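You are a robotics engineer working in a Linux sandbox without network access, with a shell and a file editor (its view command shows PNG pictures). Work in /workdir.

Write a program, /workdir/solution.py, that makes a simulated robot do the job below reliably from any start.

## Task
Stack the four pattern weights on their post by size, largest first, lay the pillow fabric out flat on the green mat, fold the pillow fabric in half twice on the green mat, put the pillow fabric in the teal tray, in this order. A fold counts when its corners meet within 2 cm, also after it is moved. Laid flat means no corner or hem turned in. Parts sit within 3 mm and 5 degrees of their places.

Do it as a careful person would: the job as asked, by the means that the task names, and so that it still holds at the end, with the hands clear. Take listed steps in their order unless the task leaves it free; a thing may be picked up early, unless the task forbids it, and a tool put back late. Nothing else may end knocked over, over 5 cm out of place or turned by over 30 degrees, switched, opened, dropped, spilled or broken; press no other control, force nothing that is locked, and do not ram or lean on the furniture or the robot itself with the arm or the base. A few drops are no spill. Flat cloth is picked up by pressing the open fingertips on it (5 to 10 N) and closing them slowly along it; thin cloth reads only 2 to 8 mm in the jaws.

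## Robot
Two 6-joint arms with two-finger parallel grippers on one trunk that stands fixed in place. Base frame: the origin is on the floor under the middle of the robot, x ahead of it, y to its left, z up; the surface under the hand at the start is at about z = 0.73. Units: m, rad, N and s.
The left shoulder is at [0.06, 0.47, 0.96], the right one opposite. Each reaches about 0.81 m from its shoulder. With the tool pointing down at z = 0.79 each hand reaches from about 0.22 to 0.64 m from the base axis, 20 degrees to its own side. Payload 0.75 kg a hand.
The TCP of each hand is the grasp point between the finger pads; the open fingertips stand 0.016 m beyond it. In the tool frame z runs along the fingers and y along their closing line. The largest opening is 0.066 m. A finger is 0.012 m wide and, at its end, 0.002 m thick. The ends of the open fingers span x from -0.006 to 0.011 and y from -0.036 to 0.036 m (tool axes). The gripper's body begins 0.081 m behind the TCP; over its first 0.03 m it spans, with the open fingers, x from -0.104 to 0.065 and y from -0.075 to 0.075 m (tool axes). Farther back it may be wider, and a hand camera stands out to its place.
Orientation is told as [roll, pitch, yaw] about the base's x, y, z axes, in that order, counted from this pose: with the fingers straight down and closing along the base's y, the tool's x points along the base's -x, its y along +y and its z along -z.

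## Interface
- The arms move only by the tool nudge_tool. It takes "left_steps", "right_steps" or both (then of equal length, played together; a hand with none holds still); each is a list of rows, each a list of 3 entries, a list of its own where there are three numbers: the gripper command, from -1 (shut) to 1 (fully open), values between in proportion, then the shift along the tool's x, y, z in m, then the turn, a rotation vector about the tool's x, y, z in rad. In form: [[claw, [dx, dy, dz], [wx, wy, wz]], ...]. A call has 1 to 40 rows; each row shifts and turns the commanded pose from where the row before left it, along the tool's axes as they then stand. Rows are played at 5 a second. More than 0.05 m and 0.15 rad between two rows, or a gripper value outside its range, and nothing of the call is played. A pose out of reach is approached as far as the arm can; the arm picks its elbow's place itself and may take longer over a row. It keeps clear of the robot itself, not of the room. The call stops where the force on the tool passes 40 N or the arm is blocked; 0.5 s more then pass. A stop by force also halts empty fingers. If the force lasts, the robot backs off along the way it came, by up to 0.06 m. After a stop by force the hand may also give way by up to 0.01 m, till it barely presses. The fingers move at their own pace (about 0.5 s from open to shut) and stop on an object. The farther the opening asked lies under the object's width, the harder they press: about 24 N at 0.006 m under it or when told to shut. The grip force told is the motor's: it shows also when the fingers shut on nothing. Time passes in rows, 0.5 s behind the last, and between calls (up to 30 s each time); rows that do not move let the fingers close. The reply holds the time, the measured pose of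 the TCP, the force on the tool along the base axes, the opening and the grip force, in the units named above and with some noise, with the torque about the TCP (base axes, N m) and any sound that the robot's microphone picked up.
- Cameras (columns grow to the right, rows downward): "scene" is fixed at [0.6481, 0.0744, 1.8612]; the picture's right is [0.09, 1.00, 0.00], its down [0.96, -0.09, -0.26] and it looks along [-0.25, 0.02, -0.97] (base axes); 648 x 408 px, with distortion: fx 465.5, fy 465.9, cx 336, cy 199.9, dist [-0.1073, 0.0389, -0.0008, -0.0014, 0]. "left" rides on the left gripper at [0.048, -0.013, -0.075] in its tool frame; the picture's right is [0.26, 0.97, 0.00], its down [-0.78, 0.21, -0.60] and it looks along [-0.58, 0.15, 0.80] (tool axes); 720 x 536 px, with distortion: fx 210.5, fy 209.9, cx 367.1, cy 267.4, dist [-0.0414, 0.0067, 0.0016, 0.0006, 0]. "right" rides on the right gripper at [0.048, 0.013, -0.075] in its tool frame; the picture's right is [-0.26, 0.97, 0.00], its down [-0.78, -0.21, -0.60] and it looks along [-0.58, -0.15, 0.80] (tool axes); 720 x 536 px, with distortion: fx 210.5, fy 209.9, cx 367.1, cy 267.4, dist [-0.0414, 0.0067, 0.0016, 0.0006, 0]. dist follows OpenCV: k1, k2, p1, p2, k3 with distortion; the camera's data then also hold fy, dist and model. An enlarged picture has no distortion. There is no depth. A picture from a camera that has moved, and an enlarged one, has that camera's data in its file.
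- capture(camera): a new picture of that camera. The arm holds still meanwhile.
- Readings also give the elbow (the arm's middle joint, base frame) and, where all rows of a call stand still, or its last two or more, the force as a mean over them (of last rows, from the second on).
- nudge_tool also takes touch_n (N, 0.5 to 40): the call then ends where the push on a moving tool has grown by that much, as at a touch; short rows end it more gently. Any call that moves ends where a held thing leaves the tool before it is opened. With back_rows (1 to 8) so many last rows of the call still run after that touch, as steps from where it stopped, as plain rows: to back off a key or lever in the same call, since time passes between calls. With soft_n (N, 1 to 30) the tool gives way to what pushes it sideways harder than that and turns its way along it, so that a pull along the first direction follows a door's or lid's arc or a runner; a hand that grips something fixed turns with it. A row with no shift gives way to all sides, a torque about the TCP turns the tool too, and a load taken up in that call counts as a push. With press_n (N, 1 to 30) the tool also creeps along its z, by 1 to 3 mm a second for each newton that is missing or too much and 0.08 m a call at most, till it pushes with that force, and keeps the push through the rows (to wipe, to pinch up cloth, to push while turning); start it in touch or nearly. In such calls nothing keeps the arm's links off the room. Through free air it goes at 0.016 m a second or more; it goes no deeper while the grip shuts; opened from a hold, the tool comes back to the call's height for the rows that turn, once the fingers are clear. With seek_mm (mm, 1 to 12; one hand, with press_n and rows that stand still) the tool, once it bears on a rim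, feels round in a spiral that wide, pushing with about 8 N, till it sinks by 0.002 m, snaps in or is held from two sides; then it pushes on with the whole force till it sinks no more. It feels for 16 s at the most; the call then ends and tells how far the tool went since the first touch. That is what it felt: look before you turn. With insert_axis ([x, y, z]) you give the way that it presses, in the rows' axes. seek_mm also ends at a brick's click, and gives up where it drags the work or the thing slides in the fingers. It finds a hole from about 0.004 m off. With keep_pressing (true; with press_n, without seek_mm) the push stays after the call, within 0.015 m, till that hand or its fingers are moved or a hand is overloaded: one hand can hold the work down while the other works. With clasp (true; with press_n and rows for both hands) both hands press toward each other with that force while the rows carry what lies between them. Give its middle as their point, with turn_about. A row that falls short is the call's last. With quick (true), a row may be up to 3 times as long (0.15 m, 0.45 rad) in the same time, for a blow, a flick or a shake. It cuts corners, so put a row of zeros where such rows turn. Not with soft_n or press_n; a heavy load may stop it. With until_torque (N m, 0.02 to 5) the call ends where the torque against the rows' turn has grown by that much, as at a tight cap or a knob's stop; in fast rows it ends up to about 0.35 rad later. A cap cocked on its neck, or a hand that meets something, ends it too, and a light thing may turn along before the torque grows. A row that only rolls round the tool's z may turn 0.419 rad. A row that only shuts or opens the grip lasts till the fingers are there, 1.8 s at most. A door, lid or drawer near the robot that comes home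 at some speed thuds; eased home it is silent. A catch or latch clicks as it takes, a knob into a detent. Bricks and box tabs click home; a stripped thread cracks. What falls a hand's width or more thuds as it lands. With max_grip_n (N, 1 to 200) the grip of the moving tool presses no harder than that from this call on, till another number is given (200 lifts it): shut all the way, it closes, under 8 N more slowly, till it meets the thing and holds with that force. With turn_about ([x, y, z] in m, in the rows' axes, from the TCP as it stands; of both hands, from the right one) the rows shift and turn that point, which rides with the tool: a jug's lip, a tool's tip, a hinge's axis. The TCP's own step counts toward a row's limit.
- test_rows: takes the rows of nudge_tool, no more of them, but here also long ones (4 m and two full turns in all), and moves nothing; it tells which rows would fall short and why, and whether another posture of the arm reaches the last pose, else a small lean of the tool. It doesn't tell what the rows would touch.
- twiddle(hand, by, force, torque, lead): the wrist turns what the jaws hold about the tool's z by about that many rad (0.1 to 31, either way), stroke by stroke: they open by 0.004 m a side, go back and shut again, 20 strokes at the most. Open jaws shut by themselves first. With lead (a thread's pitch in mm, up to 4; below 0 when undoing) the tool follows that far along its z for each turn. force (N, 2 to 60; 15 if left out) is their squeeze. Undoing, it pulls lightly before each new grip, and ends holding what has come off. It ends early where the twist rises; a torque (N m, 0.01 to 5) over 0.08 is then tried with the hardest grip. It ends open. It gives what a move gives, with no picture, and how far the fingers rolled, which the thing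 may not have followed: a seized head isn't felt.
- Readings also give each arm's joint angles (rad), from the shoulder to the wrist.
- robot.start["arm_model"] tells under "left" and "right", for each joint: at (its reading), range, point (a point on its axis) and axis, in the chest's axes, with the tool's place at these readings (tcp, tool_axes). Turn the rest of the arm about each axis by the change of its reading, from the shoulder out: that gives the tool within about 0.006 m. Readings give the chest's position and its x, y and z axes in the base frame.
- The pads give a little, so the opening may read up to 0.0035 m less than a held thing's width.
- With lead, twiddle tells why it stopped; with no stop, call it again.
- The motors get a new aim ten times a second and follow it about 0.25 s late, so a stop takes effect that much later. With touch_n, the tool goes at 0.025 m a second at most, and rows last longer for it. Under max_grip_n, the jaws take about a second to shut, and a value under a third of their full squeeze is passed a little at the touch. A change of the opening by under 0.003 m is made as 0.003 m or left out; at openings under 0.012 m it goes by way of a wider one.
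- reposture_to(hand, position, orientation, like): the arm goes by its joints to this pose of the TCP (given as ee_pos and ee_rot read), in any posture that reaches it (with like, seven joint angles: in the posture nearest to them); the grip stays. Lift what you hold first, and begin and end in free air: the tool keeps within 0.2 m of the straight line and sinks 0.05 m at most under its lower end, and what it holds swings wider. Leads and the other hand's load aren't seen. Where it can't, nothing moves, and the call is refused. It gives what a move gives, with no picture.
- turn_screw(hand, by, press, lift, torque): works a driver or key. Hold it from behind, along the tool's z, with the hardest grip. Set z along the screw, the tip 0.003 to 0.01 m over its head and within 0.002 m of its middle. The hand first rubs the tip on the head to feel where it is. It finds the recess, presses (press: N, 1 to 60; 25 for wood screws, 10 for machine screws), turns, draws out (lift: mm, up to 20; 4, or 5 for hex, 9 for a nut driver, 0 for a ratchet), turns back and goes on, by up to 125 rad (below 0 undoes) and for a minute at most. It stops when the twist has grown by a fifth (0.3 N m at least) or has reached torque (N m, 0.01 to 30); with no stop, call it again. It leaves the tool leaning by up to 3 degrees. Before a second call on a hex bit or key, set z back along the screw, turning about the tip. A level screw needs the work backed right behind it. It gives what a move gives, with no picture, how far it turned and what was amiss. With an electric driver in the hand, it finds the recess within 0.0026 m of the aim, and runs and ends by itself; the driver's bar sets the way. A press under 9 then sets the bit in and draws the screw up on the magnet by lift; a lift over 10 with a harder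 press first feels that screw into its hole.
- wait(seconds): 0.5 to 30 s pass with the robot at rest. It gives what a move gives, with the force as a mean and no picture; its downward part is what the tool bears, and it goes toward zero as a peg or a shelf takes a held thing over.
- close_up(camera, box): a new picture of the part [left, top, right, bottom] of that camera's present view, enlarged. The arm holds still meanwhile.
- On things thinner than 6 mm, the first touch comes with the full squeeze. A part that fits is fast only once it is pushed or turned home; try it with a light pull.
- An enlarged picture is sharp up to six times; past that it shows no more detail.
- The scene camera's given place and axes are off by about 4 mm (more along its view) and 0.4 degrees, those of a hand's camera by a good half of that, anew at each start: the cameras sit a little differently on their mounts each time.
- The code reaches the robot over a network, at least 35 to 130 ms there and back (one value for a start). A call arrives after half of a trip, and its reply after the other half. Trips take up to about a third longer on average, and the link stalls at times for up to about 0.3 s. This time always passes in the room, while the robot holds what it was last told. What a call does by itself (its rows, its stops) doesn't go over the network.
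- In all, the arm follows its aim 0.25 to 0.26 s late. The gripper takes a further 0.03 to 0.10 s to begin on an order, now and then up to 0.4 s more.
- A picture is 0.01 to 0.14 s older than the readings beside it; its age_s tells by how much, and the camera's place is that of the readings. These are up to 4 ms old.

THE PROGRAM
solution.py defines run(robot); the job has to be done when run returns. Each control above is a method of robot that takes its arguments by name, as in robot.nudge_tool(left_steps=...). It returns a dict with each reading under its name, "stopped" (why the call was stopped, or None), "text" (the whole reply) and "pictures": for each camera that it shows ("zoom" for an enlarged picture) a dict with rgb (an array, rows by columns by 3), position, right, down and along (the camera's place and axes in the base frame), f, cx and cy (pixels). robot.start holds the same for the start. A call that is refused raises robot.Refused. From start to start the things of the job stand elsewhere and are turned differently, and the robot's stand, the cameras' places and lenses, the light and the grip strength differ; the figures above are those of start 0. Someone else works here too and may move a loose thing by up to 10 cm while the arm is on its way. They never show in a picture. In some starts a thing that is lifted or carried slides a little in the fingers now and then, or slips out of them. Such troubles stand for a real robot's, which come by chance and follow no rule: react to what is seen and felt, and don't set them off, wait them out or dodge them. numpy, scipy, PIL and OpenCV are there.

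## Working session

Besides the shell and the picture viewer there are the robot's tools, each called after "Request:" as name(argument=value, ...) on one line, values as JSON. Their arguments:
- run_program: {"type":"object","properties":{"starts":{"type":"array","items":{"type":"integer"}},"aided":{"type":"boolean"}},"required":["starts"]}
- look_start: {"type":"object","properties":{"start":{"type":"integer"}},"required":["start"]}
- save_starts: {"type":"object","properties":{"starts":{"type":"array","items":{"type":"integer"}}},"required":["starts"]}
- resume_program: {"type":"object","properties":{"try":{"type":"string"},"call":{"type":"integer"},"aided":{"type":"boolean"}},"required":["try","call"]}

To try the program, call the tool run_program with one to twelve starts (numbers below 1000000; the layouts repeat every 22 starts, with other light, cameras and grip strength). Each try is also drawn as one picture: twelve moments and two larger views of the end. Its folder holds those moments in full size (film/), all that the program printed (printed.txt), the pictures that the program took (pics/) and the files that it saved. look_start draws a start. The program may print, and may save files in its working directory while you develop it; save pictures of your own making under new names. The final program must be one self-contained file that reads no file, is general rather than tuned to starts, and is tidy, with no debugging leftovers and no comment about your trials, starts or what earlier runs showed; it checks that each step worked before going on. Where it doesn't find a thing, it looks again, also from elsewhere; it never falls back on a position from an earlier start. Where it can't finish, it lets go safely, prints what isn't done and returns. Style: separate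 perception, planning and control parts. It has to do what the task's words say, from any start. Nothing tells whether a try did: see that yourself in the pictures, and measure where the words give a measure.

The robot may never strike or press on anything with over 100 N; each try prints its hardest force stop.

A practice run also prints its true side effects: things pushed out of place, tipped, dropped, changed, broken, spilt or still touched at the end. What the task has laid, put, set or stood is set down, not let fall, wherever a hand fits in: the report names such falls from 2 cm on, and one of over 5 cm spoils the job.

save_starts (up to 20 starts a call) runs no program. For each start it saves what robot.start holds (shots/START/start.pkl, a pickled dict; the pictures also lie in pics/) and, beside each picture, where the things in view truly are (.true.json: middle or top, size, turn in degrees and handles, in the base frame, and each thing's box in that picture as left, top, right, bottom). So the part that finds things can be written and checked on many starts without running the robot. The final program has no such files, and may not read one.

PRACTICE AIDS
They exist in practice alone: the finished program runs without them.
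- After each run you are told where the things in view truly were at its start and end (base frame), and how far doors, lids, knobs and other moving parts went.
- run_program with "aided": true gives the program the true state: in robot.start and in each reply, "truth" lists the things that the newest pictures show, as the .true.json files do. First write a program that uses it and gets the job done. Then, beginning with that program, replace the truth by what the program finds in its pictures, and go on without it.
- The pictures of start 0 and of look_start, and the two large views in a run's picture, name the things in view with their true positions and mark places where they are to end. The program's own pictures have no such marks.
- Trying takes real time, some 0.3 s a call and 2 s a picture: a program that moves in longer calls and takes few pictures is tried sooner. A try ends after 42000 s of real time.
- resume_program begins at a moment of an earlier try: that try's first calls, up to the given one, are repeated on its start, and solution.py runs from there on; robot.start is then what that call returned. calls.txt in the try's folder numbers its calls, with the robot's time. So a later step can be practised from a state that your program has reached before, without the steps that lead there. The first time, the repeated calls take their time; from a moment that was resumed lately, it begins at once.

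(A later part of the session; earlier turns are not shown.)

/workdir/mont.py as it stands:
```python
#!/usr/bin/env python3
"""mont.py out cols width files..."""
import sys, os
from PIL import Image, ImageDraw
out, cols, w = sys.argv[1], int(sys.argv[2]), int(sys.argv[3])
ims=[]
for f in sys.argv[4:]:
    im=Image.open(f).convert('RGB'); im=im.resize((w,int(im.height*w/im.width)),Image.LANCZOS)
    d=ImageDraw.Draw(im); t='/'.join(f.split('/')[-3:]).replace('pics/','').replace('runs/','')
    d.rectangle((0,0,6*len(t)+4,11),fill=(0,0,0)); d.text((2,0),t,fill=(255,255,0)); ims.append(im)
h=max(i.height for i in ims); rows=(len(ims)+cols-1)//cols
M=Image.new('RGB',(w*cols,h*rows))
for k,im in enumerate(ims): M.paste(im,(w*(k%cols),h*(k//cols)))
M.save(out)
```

View /workdir/tmp/a.png

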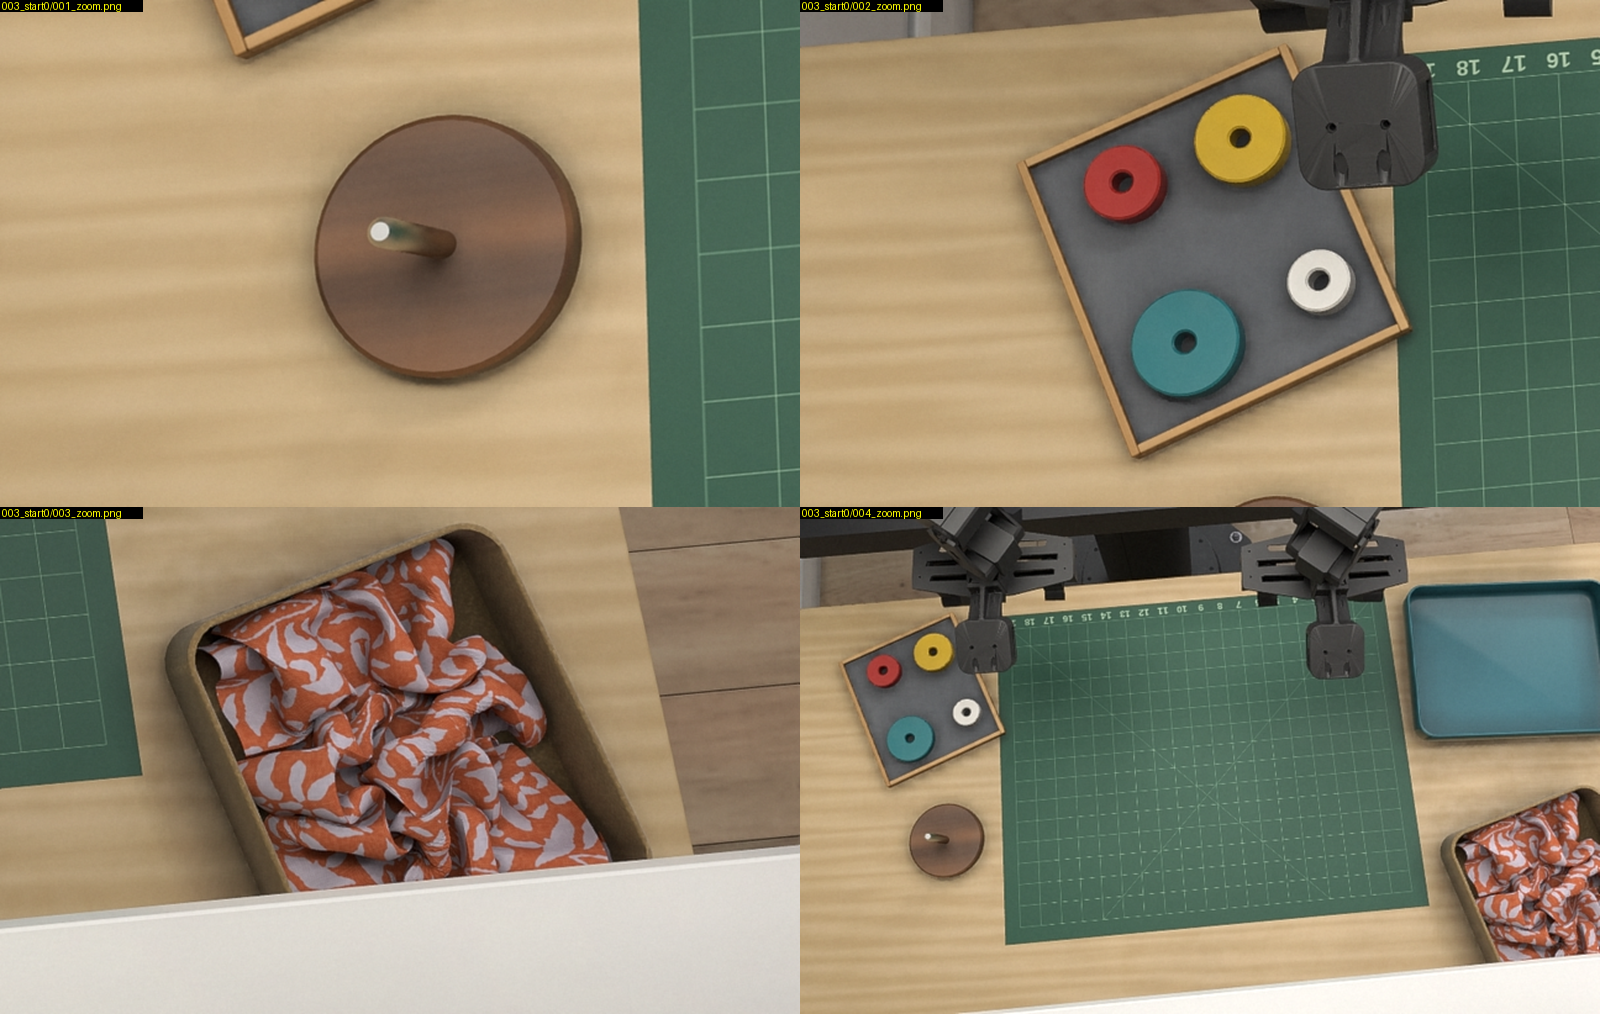

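```bash
cd /workdir && cat > kin.py <<'EOF'
import numpy as np, pickle
from scipy.spatial.transform import Rotation as Rot
from scipy.optimize import least_squares
s=pickle.load(open('/workdir/shots/0/start.pkl','rb'))
DOWN=np.diag([-1.,1,-1])
class Kin:
    def __init__(self,m,chest):
        self.at=np.array(m['at']); self.rng=np.array(m['range']); self.pt=np.array(m['point'])+chest; self.ax=np.array(m['axis'])
        self.tcp=np.array(m['tcp'])+chest; self.R=np.array(m['tool_axes']).T
    def fk(self,q):
        p,R=self.tcp,self.R
        for j in range(6,-1,-1):
            if j==2: continue
            T=Rot.from_rotvec(self.ax[j]*(q[j]-self.at[j])).as_matrix()
            p=self.pt[j]+T@(p-self.pt[j]); R=T@R
        return p,R
    def ik(self,p,R,q0=None):
        idx=[0,1,3,4,5,6]
        q=np.array(self.at if q0 is None else q0)
        def f(x):
            q[idx]=x; P,Q=self.fk(q)
            return np.r_[P-p,0.3*Rot.from_matrix(Q@R.T).as_rotvec()]
        r=least_squares(f,np.clip(q[idx],self.rng[idx,0]+1e-6,self.rng[idx,1]-1e-6),bounds=(self.rng[idx,0],self.rng[idx,1]))
        q[idx]=r.x
        return q,np.linalg.norm(r.fun)
K={h:Kin(s['arm_model'][h],np.array(s['chest position'])) for h in ('left','right')}
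if __name__=='__main__':
    k=K['right']
    print(k.fk([0.525, 0.051, 0.0, 2.122, 0.002, 0.995, 0.522]))
    print(np.linalg.norm(np.diff(k.pt,axis=0),axis=1), np.linalg.norm(k.tcp-k.pt[5]))
    for z in (0.74,0.78,0.85,0.95,1.05,1.15,1.25,1.35):
        out=[]
        for tilt in (-20,0,10,20,30,45,60,90):
            ok=[]; q=None
            for r in np.arange(0.1,0.9,0.01):
                R=Rot.from_euler('y',-np.radians(tilt)).as_matrix()@DOWN
                q,e=k.ik(np.array([0.06+r,-0.47,z]),R,np.array([0,0.5,0,1.3,0,1,0.]) )
                if e<1e-3: ok.append(r)
            out.append(f'{tilt}:{min(ok):.2f}-{max(ok):.2f}' if ok else f'{tilt}:none')
        print(z,out)
EOF
python3 kin.py
```

```text
(array([ 0.333765  , -0.31088411,  0.8868674 ]), array([[-0.99969375, -0.00127142, -0.02281362],
       [-0.00103949,  0.99992803, -0.01174874],
       [ 0.02288188, -0.01175527, -0.9997132 ]]))
[0.0481     0.         0.30581293 0.19997412 0.1000265  0.10471514] 0.19972929179266619
0.74 ['-20:0.10-0.52', '0:0.10-0.59', '10:0.10-0.62', '20:0.13-0.66', '30:0.16-0.68', '45:0.18-0.71', '60:0.26-0.72', '90:0.42-0.64']
0.78 ['-20:0.10-0.53', '0:0.10-0.60', '10:0.11-0.63', '20:0.14-0.66', '30:0.17-0.69', '45:0.20-0.73', '60:0.24-0.74', '90:0.41-0.70']
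0.85 ['-20:0.10-0.53', '0:0.10-0.60', '10:0.10-0.63', '20:0.10-0.66', '30:0.13-0.70', '45:0.21-0.74', '60:0.25-0.77', '90:0.37-0.75']
0.95 ['-20:0.10-0.51', '0:0.10-0.57', '10:0.10-0.61', '20:0.10-0.64', '30:0.10-0.68', '45:0.10-0.73', '60:0.15-0.77', '90:0.27-0.79']
1.05 ['-20:0.10-0.45', '0:0.10-0.53', '10:0.10-0.56', '20:0.10-0.60', '30:0.10-0.64', '45:0.10-0.70', '60:0.10-0.74', '90:0.18-0.79']
1.15 ['-20:0.14-0.30', '0:0.10-0.46', '10:0.10-0.50', '20:0.10-0.54', '30:0.10-0.58', '45:0.10-0.64', '60:0.10-0.70', '90:0.12-0.77']
1.25 ['-20:none', '0:none', '10:0.10-0.38', '20:0.10-0.44', '30:0.10-0.49', '45:0.10-0.56', '60:0.10-0.63', '90:0.10-0.73']
1.35 ['-20:none', '0:none', '10:none', '20:none', '30:0.12-0.32', '45:0.10-0.43', '60:0.10-0.53', '90:0.10-0.66']
```

```bash
cd /workdir && cat > xlib.py <<'EOF'
import numpy as np, pickle, cv2, time
from scipy.spatial.transform import Rotation as Rot
np.set_printoptions(precision=4,suppress=True,linewidth=200)
DOWN=np.diag([-1.,1,-1])
SH={'left':np.array([0.06,0.47]),'right':np.array([0.06,-0.47])}
def proj(p, P):
    d=np.array(P)-p['position']; x=d@p['right']/(d@p['along']); y=d@p['down']/(d@p['along'])
    k=p.get('dist',np.zeros(5)); r=x*x+y*y; s=1+k[0]*r+k[1]*r*r
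    return p['cx']+p['f']*x*s, p['cy']+p['f']*y*s
def ori(yaw=0,tilt=0,toward=0):
    """yaw of tool about vertical, then lean fingertips toward azimuth (deg)"""
    a=np.radians(toward); ax=np.array([np.sin(a),-np.cos(a),0])
    return Rot.from_rotvec(ax*np.radians(tilt)).as_matrix()@Rot.from_euler('z',np.radians(yaw)).as_matrix()@DOWN
def az(h,p): d=np.array(p[:2])-SH[h]; return np.degrees(np.arctan2(d[1],d[0]))
class X:
    def __init__(s,robot):
        s.r=robot; s.last=robot.start
        if 'left_ee_pos' not in s.last: s.last=robot.wait(seconds=0.5)
        s.claw={h:(1. if s.last[h+'_gripper_force']<3 else -1.) for h in SH}
        s.cmd={h:s.pose(h) for h in SH}; s.log=[]; s.track=True
        s.scene=robot.start['pictures'].get('scene') or robot.capture(camera='scene')['pictures']['scene']
    def pose(s,h):
        return np.array(s.last[h+'_ee_pos']),Rot.from_euler('xyz',s.last[h+'_ee_rot']).as_matrix()@DOWN
    def go(s,v=0.2,w=0.7,hold=0,quiet=False,**kw):
        T={h:kw.pop(h) for h in SH if h in kw}
        T={h:(t if isinstance(t,list) else [t]) for h,t in T.items()}
        cur={h:(s.cmd[h] if s.track else s.pose(h)) for h in T}; rows={h:[] for h in T}
        for k in range(len(next(iter(T.values())))):
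            n=1; tg={}
            for h in T:
                p,R=T[h][k][:2]; p=cur[h][0] if p is None else np.array(p,float); R=cur[h][1] if R is None else R
                tg[h]=(p,R,T[h][k][2] if len(T[h][k])>2 else s.claw[h])
                n=max(n,int(np.ceil(np.linalg.norm(p-cur[h][0])/(v/5))),int(np.ceil(Rot.from_matrix(cur[h][1].T@R).magnitude()/(w/5))))
            for h in T:
                p0,R0=cur[h]; p,R,c=tg[h]; rv=Rot.from_matrix(R0.T@R).as_rotvec()/n
                for i in range(n):
                    Ri=R0@Rot.from_rotvec(rv*i).as_matrix()
                    rows[h].append([float(s.claw[h]+(c-s.claw[h])*(i+1)/n),(Ri.T@(p-p0)/n).tolist(),rv.tolist()])
                cur[h]=(p,R); s.claw[h]=c
        for h in T: rows[h]+=[[s.claw[h],[0,0,0],[0,0,0]]]*hold
        for h in T: s.cmd[h]=cur[h]
        return s.play(rows,quiet,**kw)
    def play(s,rows,quiet=False,**kw):
        N=len(next(iter(rows.values()))); t0=time.time()
        for i in range(0,N,40):
            s.last=s.r.nudge_tool(**{h+'_steps':rows[h][i:i+40] for h in rows},**kw)
            if s.last['stopped']: break
        for h in rows:
            p,R=s.pose(h)
            if not quiet: print(f"t={s.last['t']} ({time.time()-t0:.1f}) {h} p={p} err={1000*(p-s.cmd[h][0]).round(4)} rerr={np.degrees(Rot.from_matrix(R@s.cmd[h][1].T).as_rotvec()).round(1)} F={s.last.get(h+'_mean force',s.last[h+'_wrist_force'])} o={s.last[h+'_opening']} g={s.last[h+'_gripper_force']} {s.last['stopped']}", [l for l in s.last['text'].split('\n') if not l.startswith(('t:','left_','right_','chest','left joints','right joints'))])
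            if s.last['stopped'] or 'press_n' in kw: s.cmd[h]=(p,R)
        return s.last
    def grip(s,n=3,hold=0,**kw):
        T={h:kw.pop(h) for h in SH if h in kw}
        rows={h:[[float(s.claw[h]+(c-s.claw[h])*min(1,(i+1)/n)),[0,0,0],[0,0,0]] for i in range(n+hold)] for h,c in T.items()}
        s.claw.update(T)
        return s.play(rows,**kw)
    def shot(s,cam):
        r=s.r.capture(camera=cam); s.truth={t['name']:t for t in r.get('truth',[])}
        s.log.append(dict(cam=cam,pic=r['pictures'][cam],read={k:v for k,v in s.last.items() if k not in('pictures','truth')},truth=s.truth))
        return r['pictures'][cam]
    def zoom(s,P,size):
        u,v=proj(s.scene,P); h=size/2*s.scene['f']/np.linalg.norm(np.array(P)-s.scene['position'])
        r=s.r.close_up(camera='scene',box=[max(0,int(u-h)),max(0,int(v-h)),min(648,int(u+h)),min(408,int(v+h))]); s.truth={t['name']:t for t in r.get('truth',[])}
        s.log.append(dict(cam='zoom',pic=r['pictures']['zoom'],read={k:v for k,v in s.last.items() if k not in('pictures','truth')},truth=s.truth))
        if 'pillow fabric' in s.truth: f=s.truth['pillow fabric']; print('   fabric',{k:v for k,v in f.items() if k not in('name','corners')})
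        return r['pictures']['zoom']
    def save(s): pickle.dump(s.log,open('log.pkl','wb'))
EOF
cat > e1.py <<'EOF'
def run(robot):
    x=X(robot); T={t['name']:t for t in robot.start['truth']}
    for k in range(2):
        x.go(right=([0.4,-0.2,0.85],ori(0)))
        x.go(right=([0.5,-0.15,0.85],ori(0)))
        for i in range(4): x.go(right=([0.5,-0.15-0.002*(i+1),0.85],ori(0)))
    x.shot('right')
    x.go(right=([0.45,-0.1,0.77],ori(0)))
    x.shot('right')
    x.go(right=([0.45,-0.1,0.72],ori(0)),v=0.02,touch_n=4)
    x.shot('right')
    x.go(right=(None,None),hold=2)
    x.go(right=(None,None),hold=5,press_n=7)
    x.shot('right')
    x.go(right=([0.45,-0.1,0.77],ori(0)))
    x.go(right=([0.3,-0.4,0.95],ori(0)))
    C=np.array(T['pillow fabric']['own_corners']); m=C.mean(0)
    g=C[2]+(m-C[2])*0.3; a=az('left',g)
    R=ori(a,15,a)
    x.go(left=([g[0],g[1],0.87],R,0.2)); x.shot('left')
    x.go(left=([g[0],g[1],0.80],R)); x.shot('left')
    x.go(left=([g[0],g[1],0.745],R),v=0.03,touch_n=5); x.shot('left')
    x.grip(left=-1,n=6); x.shot('left')
    x.go(left=([g[0],g[1],0.9],R)); x.zoom([0.5,0.25,0.75],0.7)
    x.go(left=([g[0]-0.05,g[1],1.25],ori(a,45,a))); x.zoom([0.5,0.25,0.75],0.7)
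    a=az('left',[0.45,0.05])
    x.go(left=([0.45,0.05,1.25],ori(a,55,a))); x.zoom([0.5,0.1,0.75],0.7); x.shot('left')
    x.go(right=([0.25,-0.3,1.0],ori(55,50,55))); x.shot('right')
    x.save()
EOF
cat xlib.py e1.py > solution.py
```

```text
(no output)
```

Request:
run_program(starts=[0], aided=true)

```text
start 0: the program ran to its end; ended at 41 s after 39 calls; force stops 0; side effects: pillow fabric is still touched; picture: runs/004_start0/film.png
truly, at the start (base frame, m): weight post middle [0.554, -0.252, 0.772], turned 93.0 degrees; large pattern weight middle [0.424, -0.294, 0.744], turned -69.0 degrees; medium pattern weight middle [0.313, -0.263, 0.744], turned -69.0 degrees; small pattern weight middle [0.332, -0.328, 0.744], turned -79.0 degrees; tiny pattern weight middle [0.396, -0.222, 0.744], turned -69.0 degrees; pillow fabric middle [0.685, 0.479, 0.753], its own corners [[0.739, 0.59, 0.745], [0.573, 0.54, 0.739], [0.615, 0.371, 0.739], [0.809, 0.431, 0.747]], 27% lying open; green mat top [0.475, 0.075, 0.73], turned 90.0 degrees; fabric tray top [0.39, 0.48, 0.734], turned -93.0 degrees; pattern weight tray middle [0.369, -0.283, 0.736], turned -69.0 degrees; teal tray middle [0.39, 0.48, 0.75], turned -93.0 degrees
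truly, at the end (base frame, m): weight post middle [0.554, -0.252, 0.772], turned 93.0 degrees; large pattern weight middle [0.424, -0.294, 0.744], turned -69.0 degrees; medium pattern weight middle [0.313, -0.263, 0.744], turned -69.0 degrees; small pattern weight middle [0.332, -0.328, 0.744], turned -79.0 degrees; tiny pattern weight middle [0.396, -0.222, 0.744], turned -69.0 degrees; pillow fabric middle [0.458, 0.046, 1.037], its own corners [[0.466, 0.075, 0.787], [0.384, 0.035, 1.021], [0.434, 0.019, 1.223], [0.43, 0.013, 0.879]], 9% lying open; green mat top [0.475, 0.075, 0.73], turned 90.0 degrees; fabric tray top [0.39, 0.48, 0.734], turned -93.0 degrees; pattern weight tray middle [0.369, -0.283, 0.736], turned -69.0 degrees
 on the row's line, as far along as the tool got"]
t=16.1 (0.8) right p=[ 0.4481 -0.0988  0.7493] err=[0.1 0.  0.2] rerr=[0. 0. 0.] F=[-1.25, -1.22, -0.53] o=0.066 g=0.1 None []
t=17.9 (1.6) right p=[ 0.449  -0.0984  0.7465] err=[ 1.   0.4 -2.6] rerr=[ 0.2 -0.3 -0.3] F=[-4.85, -4.62, 5.42] o=0.066 g=0.1 None []
t=18.8 (0.7) right p=[ 0.4458 -0.103   0.7468] err=[ -4.2  -3.  -23.2] rerr=[-1.2  1.2  0.1] F=[-0.3, -1.5, -3.0] o=0.066 g=0.0 None []
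t=21.4 (2.0) right p=[ 0.302  -0.4004  0.9412] err=[ 2.  -0.4 -8.8] rerr=[ 0.3 -0.2  0.2] F=[4.2, 1.9, -0.8] o=0.066 g=0.2 None []
t=24.5 (2.3) left p=[0.6326 0.4019 0.8697] err=[-3.1 -2.7 -0.3] rerr=[-0.5  0.6  0.3] F=[-6.3, 0.2, 0.1] o=0.039 g=0.1 None []
t=25.6 (0.8) left p=[0.6394 0.4011 0.8046] err=[ 3.7 -3.5  4.6] rerr=[-0.6 -0.3  0.2] F=[1.7, -0.6, 2.2] o=0.039 g=0.1 None []
t=28.4 (15.5) left p=[0.6406 0.4026 0.762 ] err=[ 4.9 -2.  17. ] rerr=[-1.  -0.9  1. ] F=[0.9, 0.9, 1.8] o=0.0389 g=0.0 stopped in row 10 (left hand): the force on the tool changed by as much as was asked; the commanded pose now lies on the row's line, as far along as the tool got ["stopped in row 10 (left hand): the force on the tool changed by as much as was asked; the commanded pose now lies on the row's line, as far along as the tool got"]
t=31.7 (23.1) left p=[0.6396 0.403  0.7626] err=[-1.   0.4  0.6] rerr=[ 0.1  0.2 -0.5] F=[2.07, -0.34, 0.31] o=0.0021 g=23.9 None []
t=33.1 (10.7) left p=[0.6325 0.4039 0.8867] err=[ -3.2  -0.7 -13.3] rerr=[0.2 1.4 0. ] F=[0.1, -0.1, -4.1] o=0.0021 g=24.3 None []
   fabric {'centre': [0.679, 0.471, 0.776], 'top_z': 0.886, 'own_corners': [[0.739, 0.59, 0.745], [0.572, 0.537, 0.738], [0.62, 0.386, 0.852], [0.809, 0.431, 0.747]], 'lies_open': 0.28}
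t=35.6 (15.8) left p=[0.5874 0.4031 1.2424] err=[ 1.7 -1.5 -7.6] rerr=[ 0.4  1.3 -0.3] F=[-0.6, 0.6, -4.3] o=0.0021 g=24.3 None []
   fabric {'centre': [0.605, 0.411, 1.032], 'top_z': 1.236, 'own_corners': [[0.601, 0.442, 0.782], [0.534, 0.369, 1.016], [0.594, 0.381, 1.213], [0.623, 0.366, 0.874]], 'lies_open': 0.11}
t=38.2 (17.6) left p=[0.4424 0.0481 1.2468] err=[-7.6 -1.9 -3.2] rerr=[ 1.2 -0.1 -0.4] F=[-5.0, 6.1, -6.6] o=0.002 g=24.2 None []
   fabric {'centre': [0.455, 0.028, 1.038], 'top_z': 1.241, 'own_corners': [[0.454, 0.033, 0.787], [0.381, 0.017, 1.025], [0.434, 0.019, 1.222], [0.434, -0.022, 0.883]], 'lies_open': 0.1}
t=41.0 (17.1) right p=[ 0.2503 -0.3019  0.9914] err=[ 0.3 -1.9 -8.6] rerr=[-0.  -0.2  0.9] F=[1.7, 1.3, 1.5] o=0.066 g=0.1 None []
```

```bash
cd /workdir; head -18 runs/004_start0/printed.txt | cut -c1-250; ls runs/004_start0/ runs/004_start0/pics/*.png;  ./mont.py tmp/a.png 4 480 $(ls runs/004_start0/pics/*.png | tail -n +4)
```

```text
t=1.6 (1.1) right p=[ 0.402  -0.1984  0.8588] err=[2.  1.6 8.8] rerr=[ 0.7 -0.4 -0.1] F=[0.6, 0.3, 1.5] o=0.066 g=0.1 None []
t=2.8 (0.8) right p=[ 0.4973 -0.1496  0.8499] err=[-2.7  0.4 -0.1] rerr=[ 0.3  0.2 -0.1] F=[-6.5, -5.0, -0.5] o=0.066 g=0.1 None []
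t=3.5 (0.5) right p=[ 0.499  -0.1495  0.8507] err=[-1.   2.5  0.7] rerr=[ 0.4  0.1 -0. ] F=[-2.0, -0.4, 0.0] o=0.066 g=0.0 None []
t=4.3 (0.5) right p=[ 0.499  -0.1508  0.8499] err=[-1.   3.2 -0.1] rerr=[ 0.3  0.2 -0. ] F=[5.5, 2.9, 1.4] o=0.066 g=0.0 None []
t=5.1 (0.6) right p=[ 0.4994 -0.1534  0.848 ] err=[-0.6  2.6 -2. ] rerr=[ 0.2  0.4 -0. ] F=[4.6, 3.5, 0.4] o=0.066 g=0.0 None []
t=5.8 (0.8) right p=[ 0.4982 -0.1552  0.8459] err=[-1.8  2.8 -4.1] rerr=[0.  0.6 0. ] F=[6.1, 4.2, 0.4] o=0.066 g=0.2 None []
t=7.0 (0.8) right p=[ 0.4006 -0.2007  0.8445] err=[ 0.6 -0.7 -5.5] rerr=[-0.1  0.7  0.1] F=[5.0, 3.9, -2.1] o=0.066 g=0.1 None []
t=8.2 (0.8) right p=[ 0.4976 -0.1499  0.851 ] err=[-2.4  0.1  1. ] rerr=[ 0.4  0.2 -0.1] F=[-6.5, -5.2, 0.0] o=0.066 g=0.0 None []
t=9.0 (0.5) right p=[ 0.4988 -0.1498  0.8512] err=[-1.2  2.2  1.2] rerr=[ 0.4  0.1 -0. ] F=[-1.0, -0.5, -0.1] o=0.066 g=0.0 None []
t=9.8 (0.6) right p=[ 0.4988 -0.1504  0.8506] err=[-1.2  3.6  0.6] rerr=[ 0.4  0.2 -0. ] F=[4.3, 3.0, 0.8] o=0.066 g=0.1 None []
t=10.5 (0.6) right p=[ 0.4993 -0.1537  0.8485] err=[-0.7  2.3 -1.5] rerr=[ 0.2  0.4 -0. ] F=[4.6, 3.8, 0.5] o=0.066 g=0.1 None []
t=11.3 (0.8) right p=[ 0.4984 -0.1556  0.8459] err=[-1.6  2.4 -4.1] rerr=[ 0.1  0.6 -0. ] F=[5.8, 3.5, 0.0] o=0.066 g=0.1 None []
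t=12.7 (1.0) right p=[ 0.449  -0.096   0.7767] err=[-1.   4.   6.7] rerr=[ 0.6 -0.2  0.2] F=[-0.3, 0.4, 0.2] o=0.066 g=0.1 None []
t=14.9 (1.5) right p=[ 0.448  -0.0988  0.7491] err=[-2.   1.2 29.1] rerr=[0.  0.5 0. ] F=[-0.5, 0.0, -1.0] o=0.066 g=0.0 stopped in row 8 (right hand): the force on the tool changed by as much as was asked; the commanded pose now lies on the row's li
t=16.1 (0.8) right p=[ 0.4481 -0.0988  0.7493] err=[0.1 0.  0.2] rerr=[0. 0. 0.] F=[-1.25, -1.22, -0.53] o=0.066 g=0.1 None []
t=17.9 (1.6) right p=[ 0.449  -0.0984  0.7465] err=[ 1.   0.4 -2.6] rerr=[ 0.2 -0.3 -0.3] F=[-4.85, -4.62, 5.42] o=0.066 g=0.1 None []
t=18.8 (0.7) right p=[ 0.4458 -0.103   0.7468] err=[ -4.2  -3.  -23.2] rerr=[-1.2  1.2  0.1] F=[-0.3, -1.5, -3.0] o=0.066 g=0.0 None []
t=21.4 (2.0) right p=[ 0.302  -0.4004  0.9412] err=[ 2.  -0.4 -8.8] rerr=[ 0.3 -0.2  0.2] F=[4.2, 1.9, -0.8] o=0.066 g=0.2 None []
runs/004_start0/pics/000_left.png
runs/004_start0/pics/000_right.png
runs/004_start0/pics/000_scene.png
runs/004_start0/pics/015_right.png
runs/004_start0/pics/017_right.png
runs/004_start0/pics/019_right.png
runs/004_start0/pics/023_right.png
runs/004_start0/pics/028_left.png
runs/004_start0/pics/030_left.png
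runs/004_start0/pics/033_left.png
runs/004_start0/pics/035_left.png
runs/004_start0/pics/037_zoom.png
runs/004_start0/pics/040_zoom.png
runs/004_start0/pics/042_zoom.png
runs/004_start0/pics/043_left.png
runs/004_start0/pics/046_right.png

runs/004_start0/:
calls.txt
film
film.png
log.pkl
pics
printed.txt
solution.py
```

View /workdir/tmp/a.png

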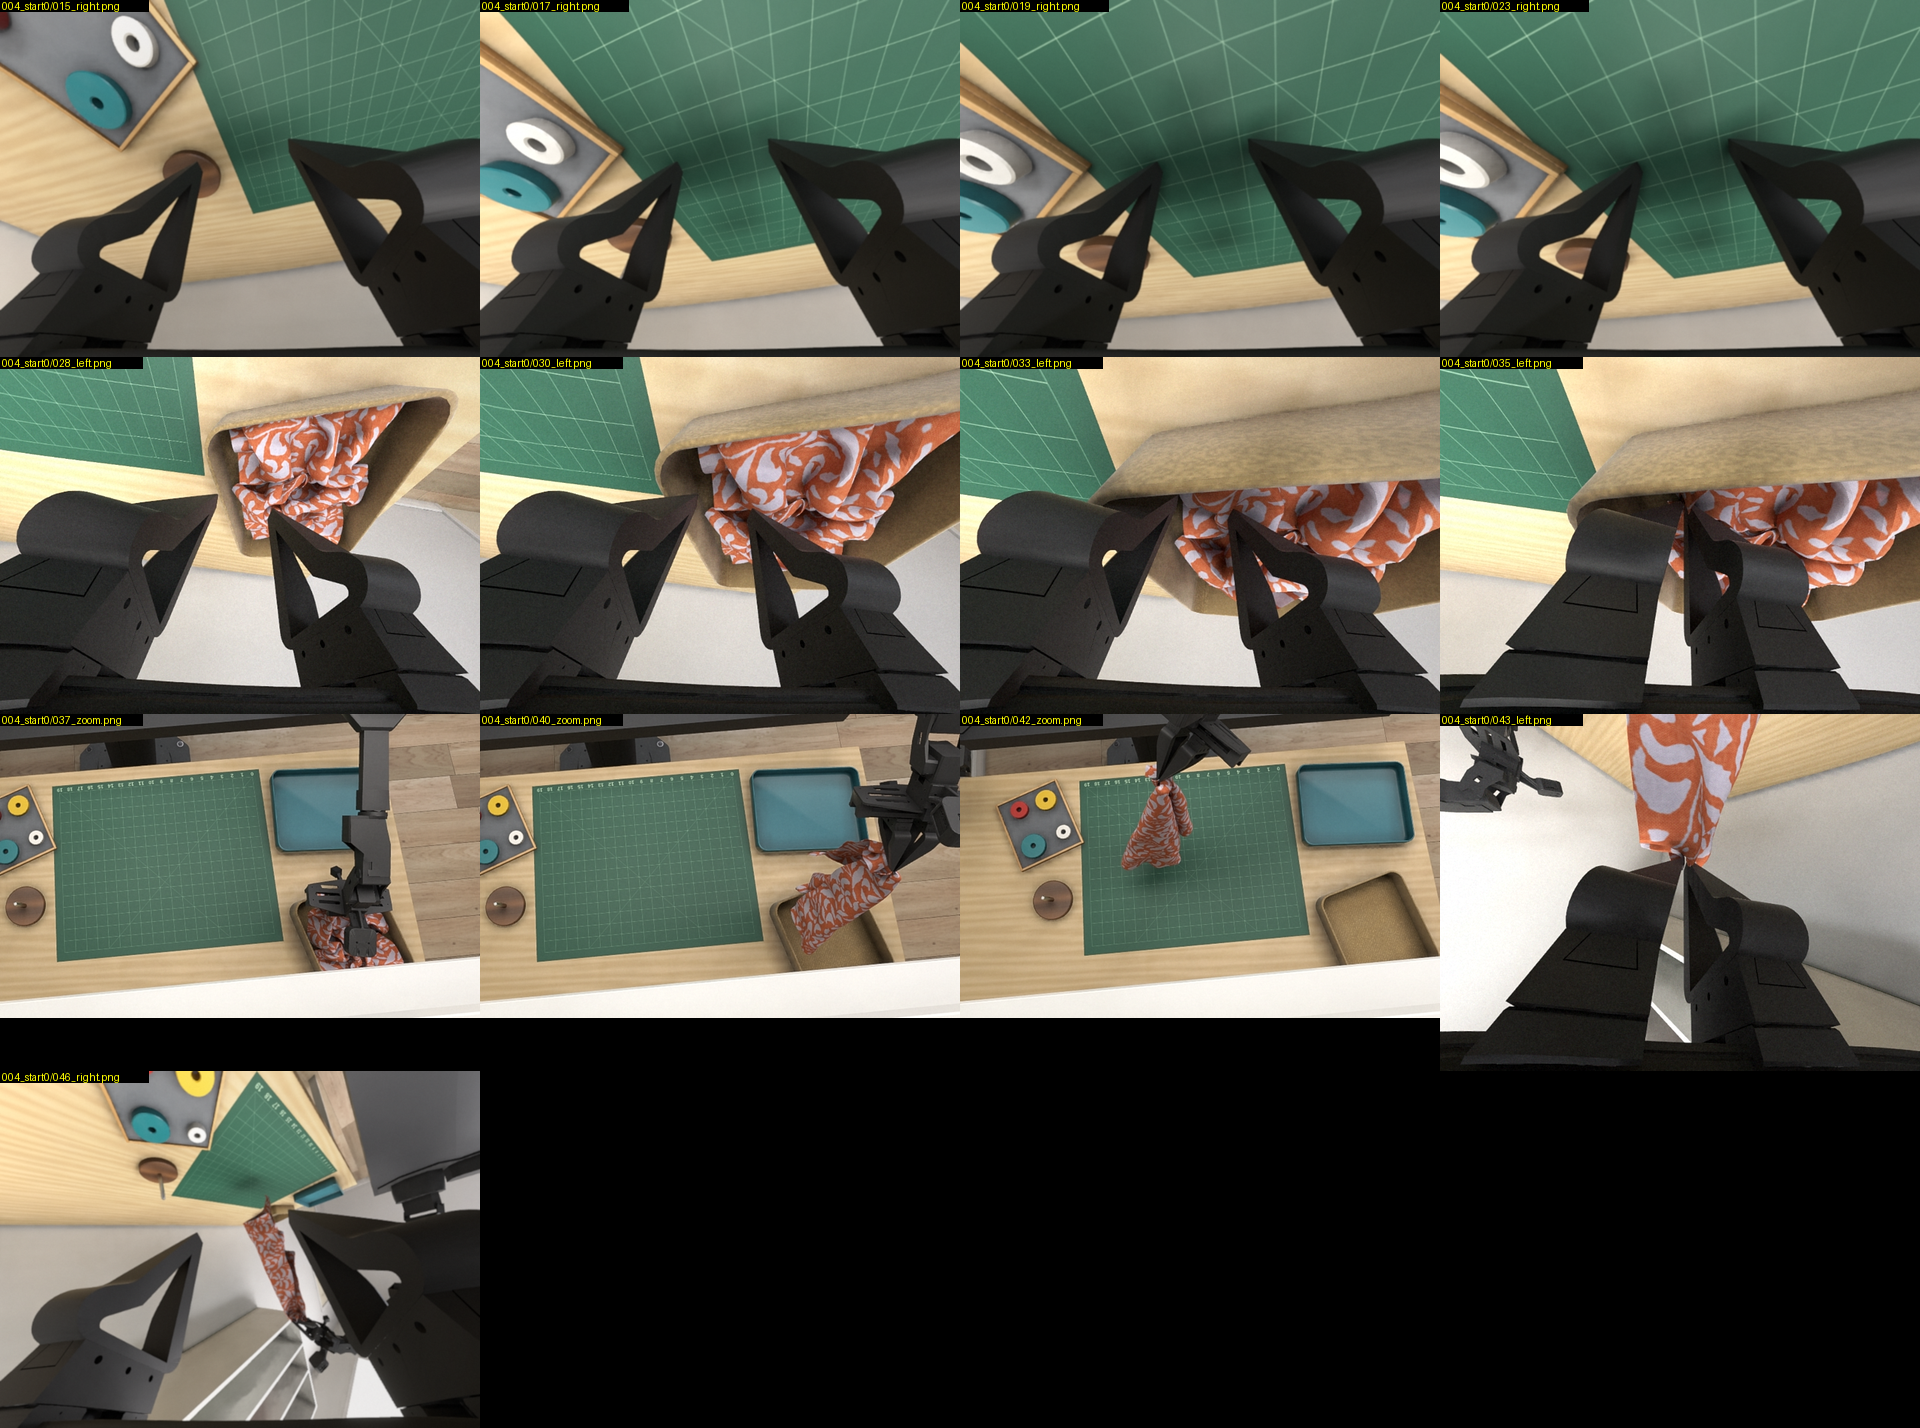

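```bash
cd /workdir && cat > e2.py <<'EOF'
def run(robot):
    x=X(robot); T={t['name']:t for t in robot.start['truth']}
    rng=np.random.default_rng(1)
    def shots(hs=SH):
        for h in hs:
            x.shot(h); x.log[-1]['cmd']=x.cmd[h]
    shots()
    x.go(left=([0.25,0.5,1.0],ori(0)),right=([0.25,-0.5,1.0],ori(0)))
    M=np.array(T['green mat']['top'])
    x.shot('scene'); x.zoom(M,0.7)
    for k in range(24):
        tg={}
        for h,sg in (('left',1),('right',-1)):
            p=np.array([rng.uniform(0.3,0.55),sg*rng.uniform(0.13,0.25),rng.uniform(0.85,0.98)])
            if k>=8: p[2]=rng.uniform(0.79,0.85); p[1]=sg*rng.uniform(0.12,0.15); p[0]=rng.uniform(0.32,0.48)
            a=az(h,p); r=np.linalg.norm(p[:2]-SH[h])
            tg[h]=(p,ori(a+rng.uniform(-90,90),max(rng.uniform(0,35),(r-0.55)*300),a))
        x.go(**tg); shots()
    x.save()
EOF
cat xlib.py e2.py > solution.py
```

```text
(no output)
```

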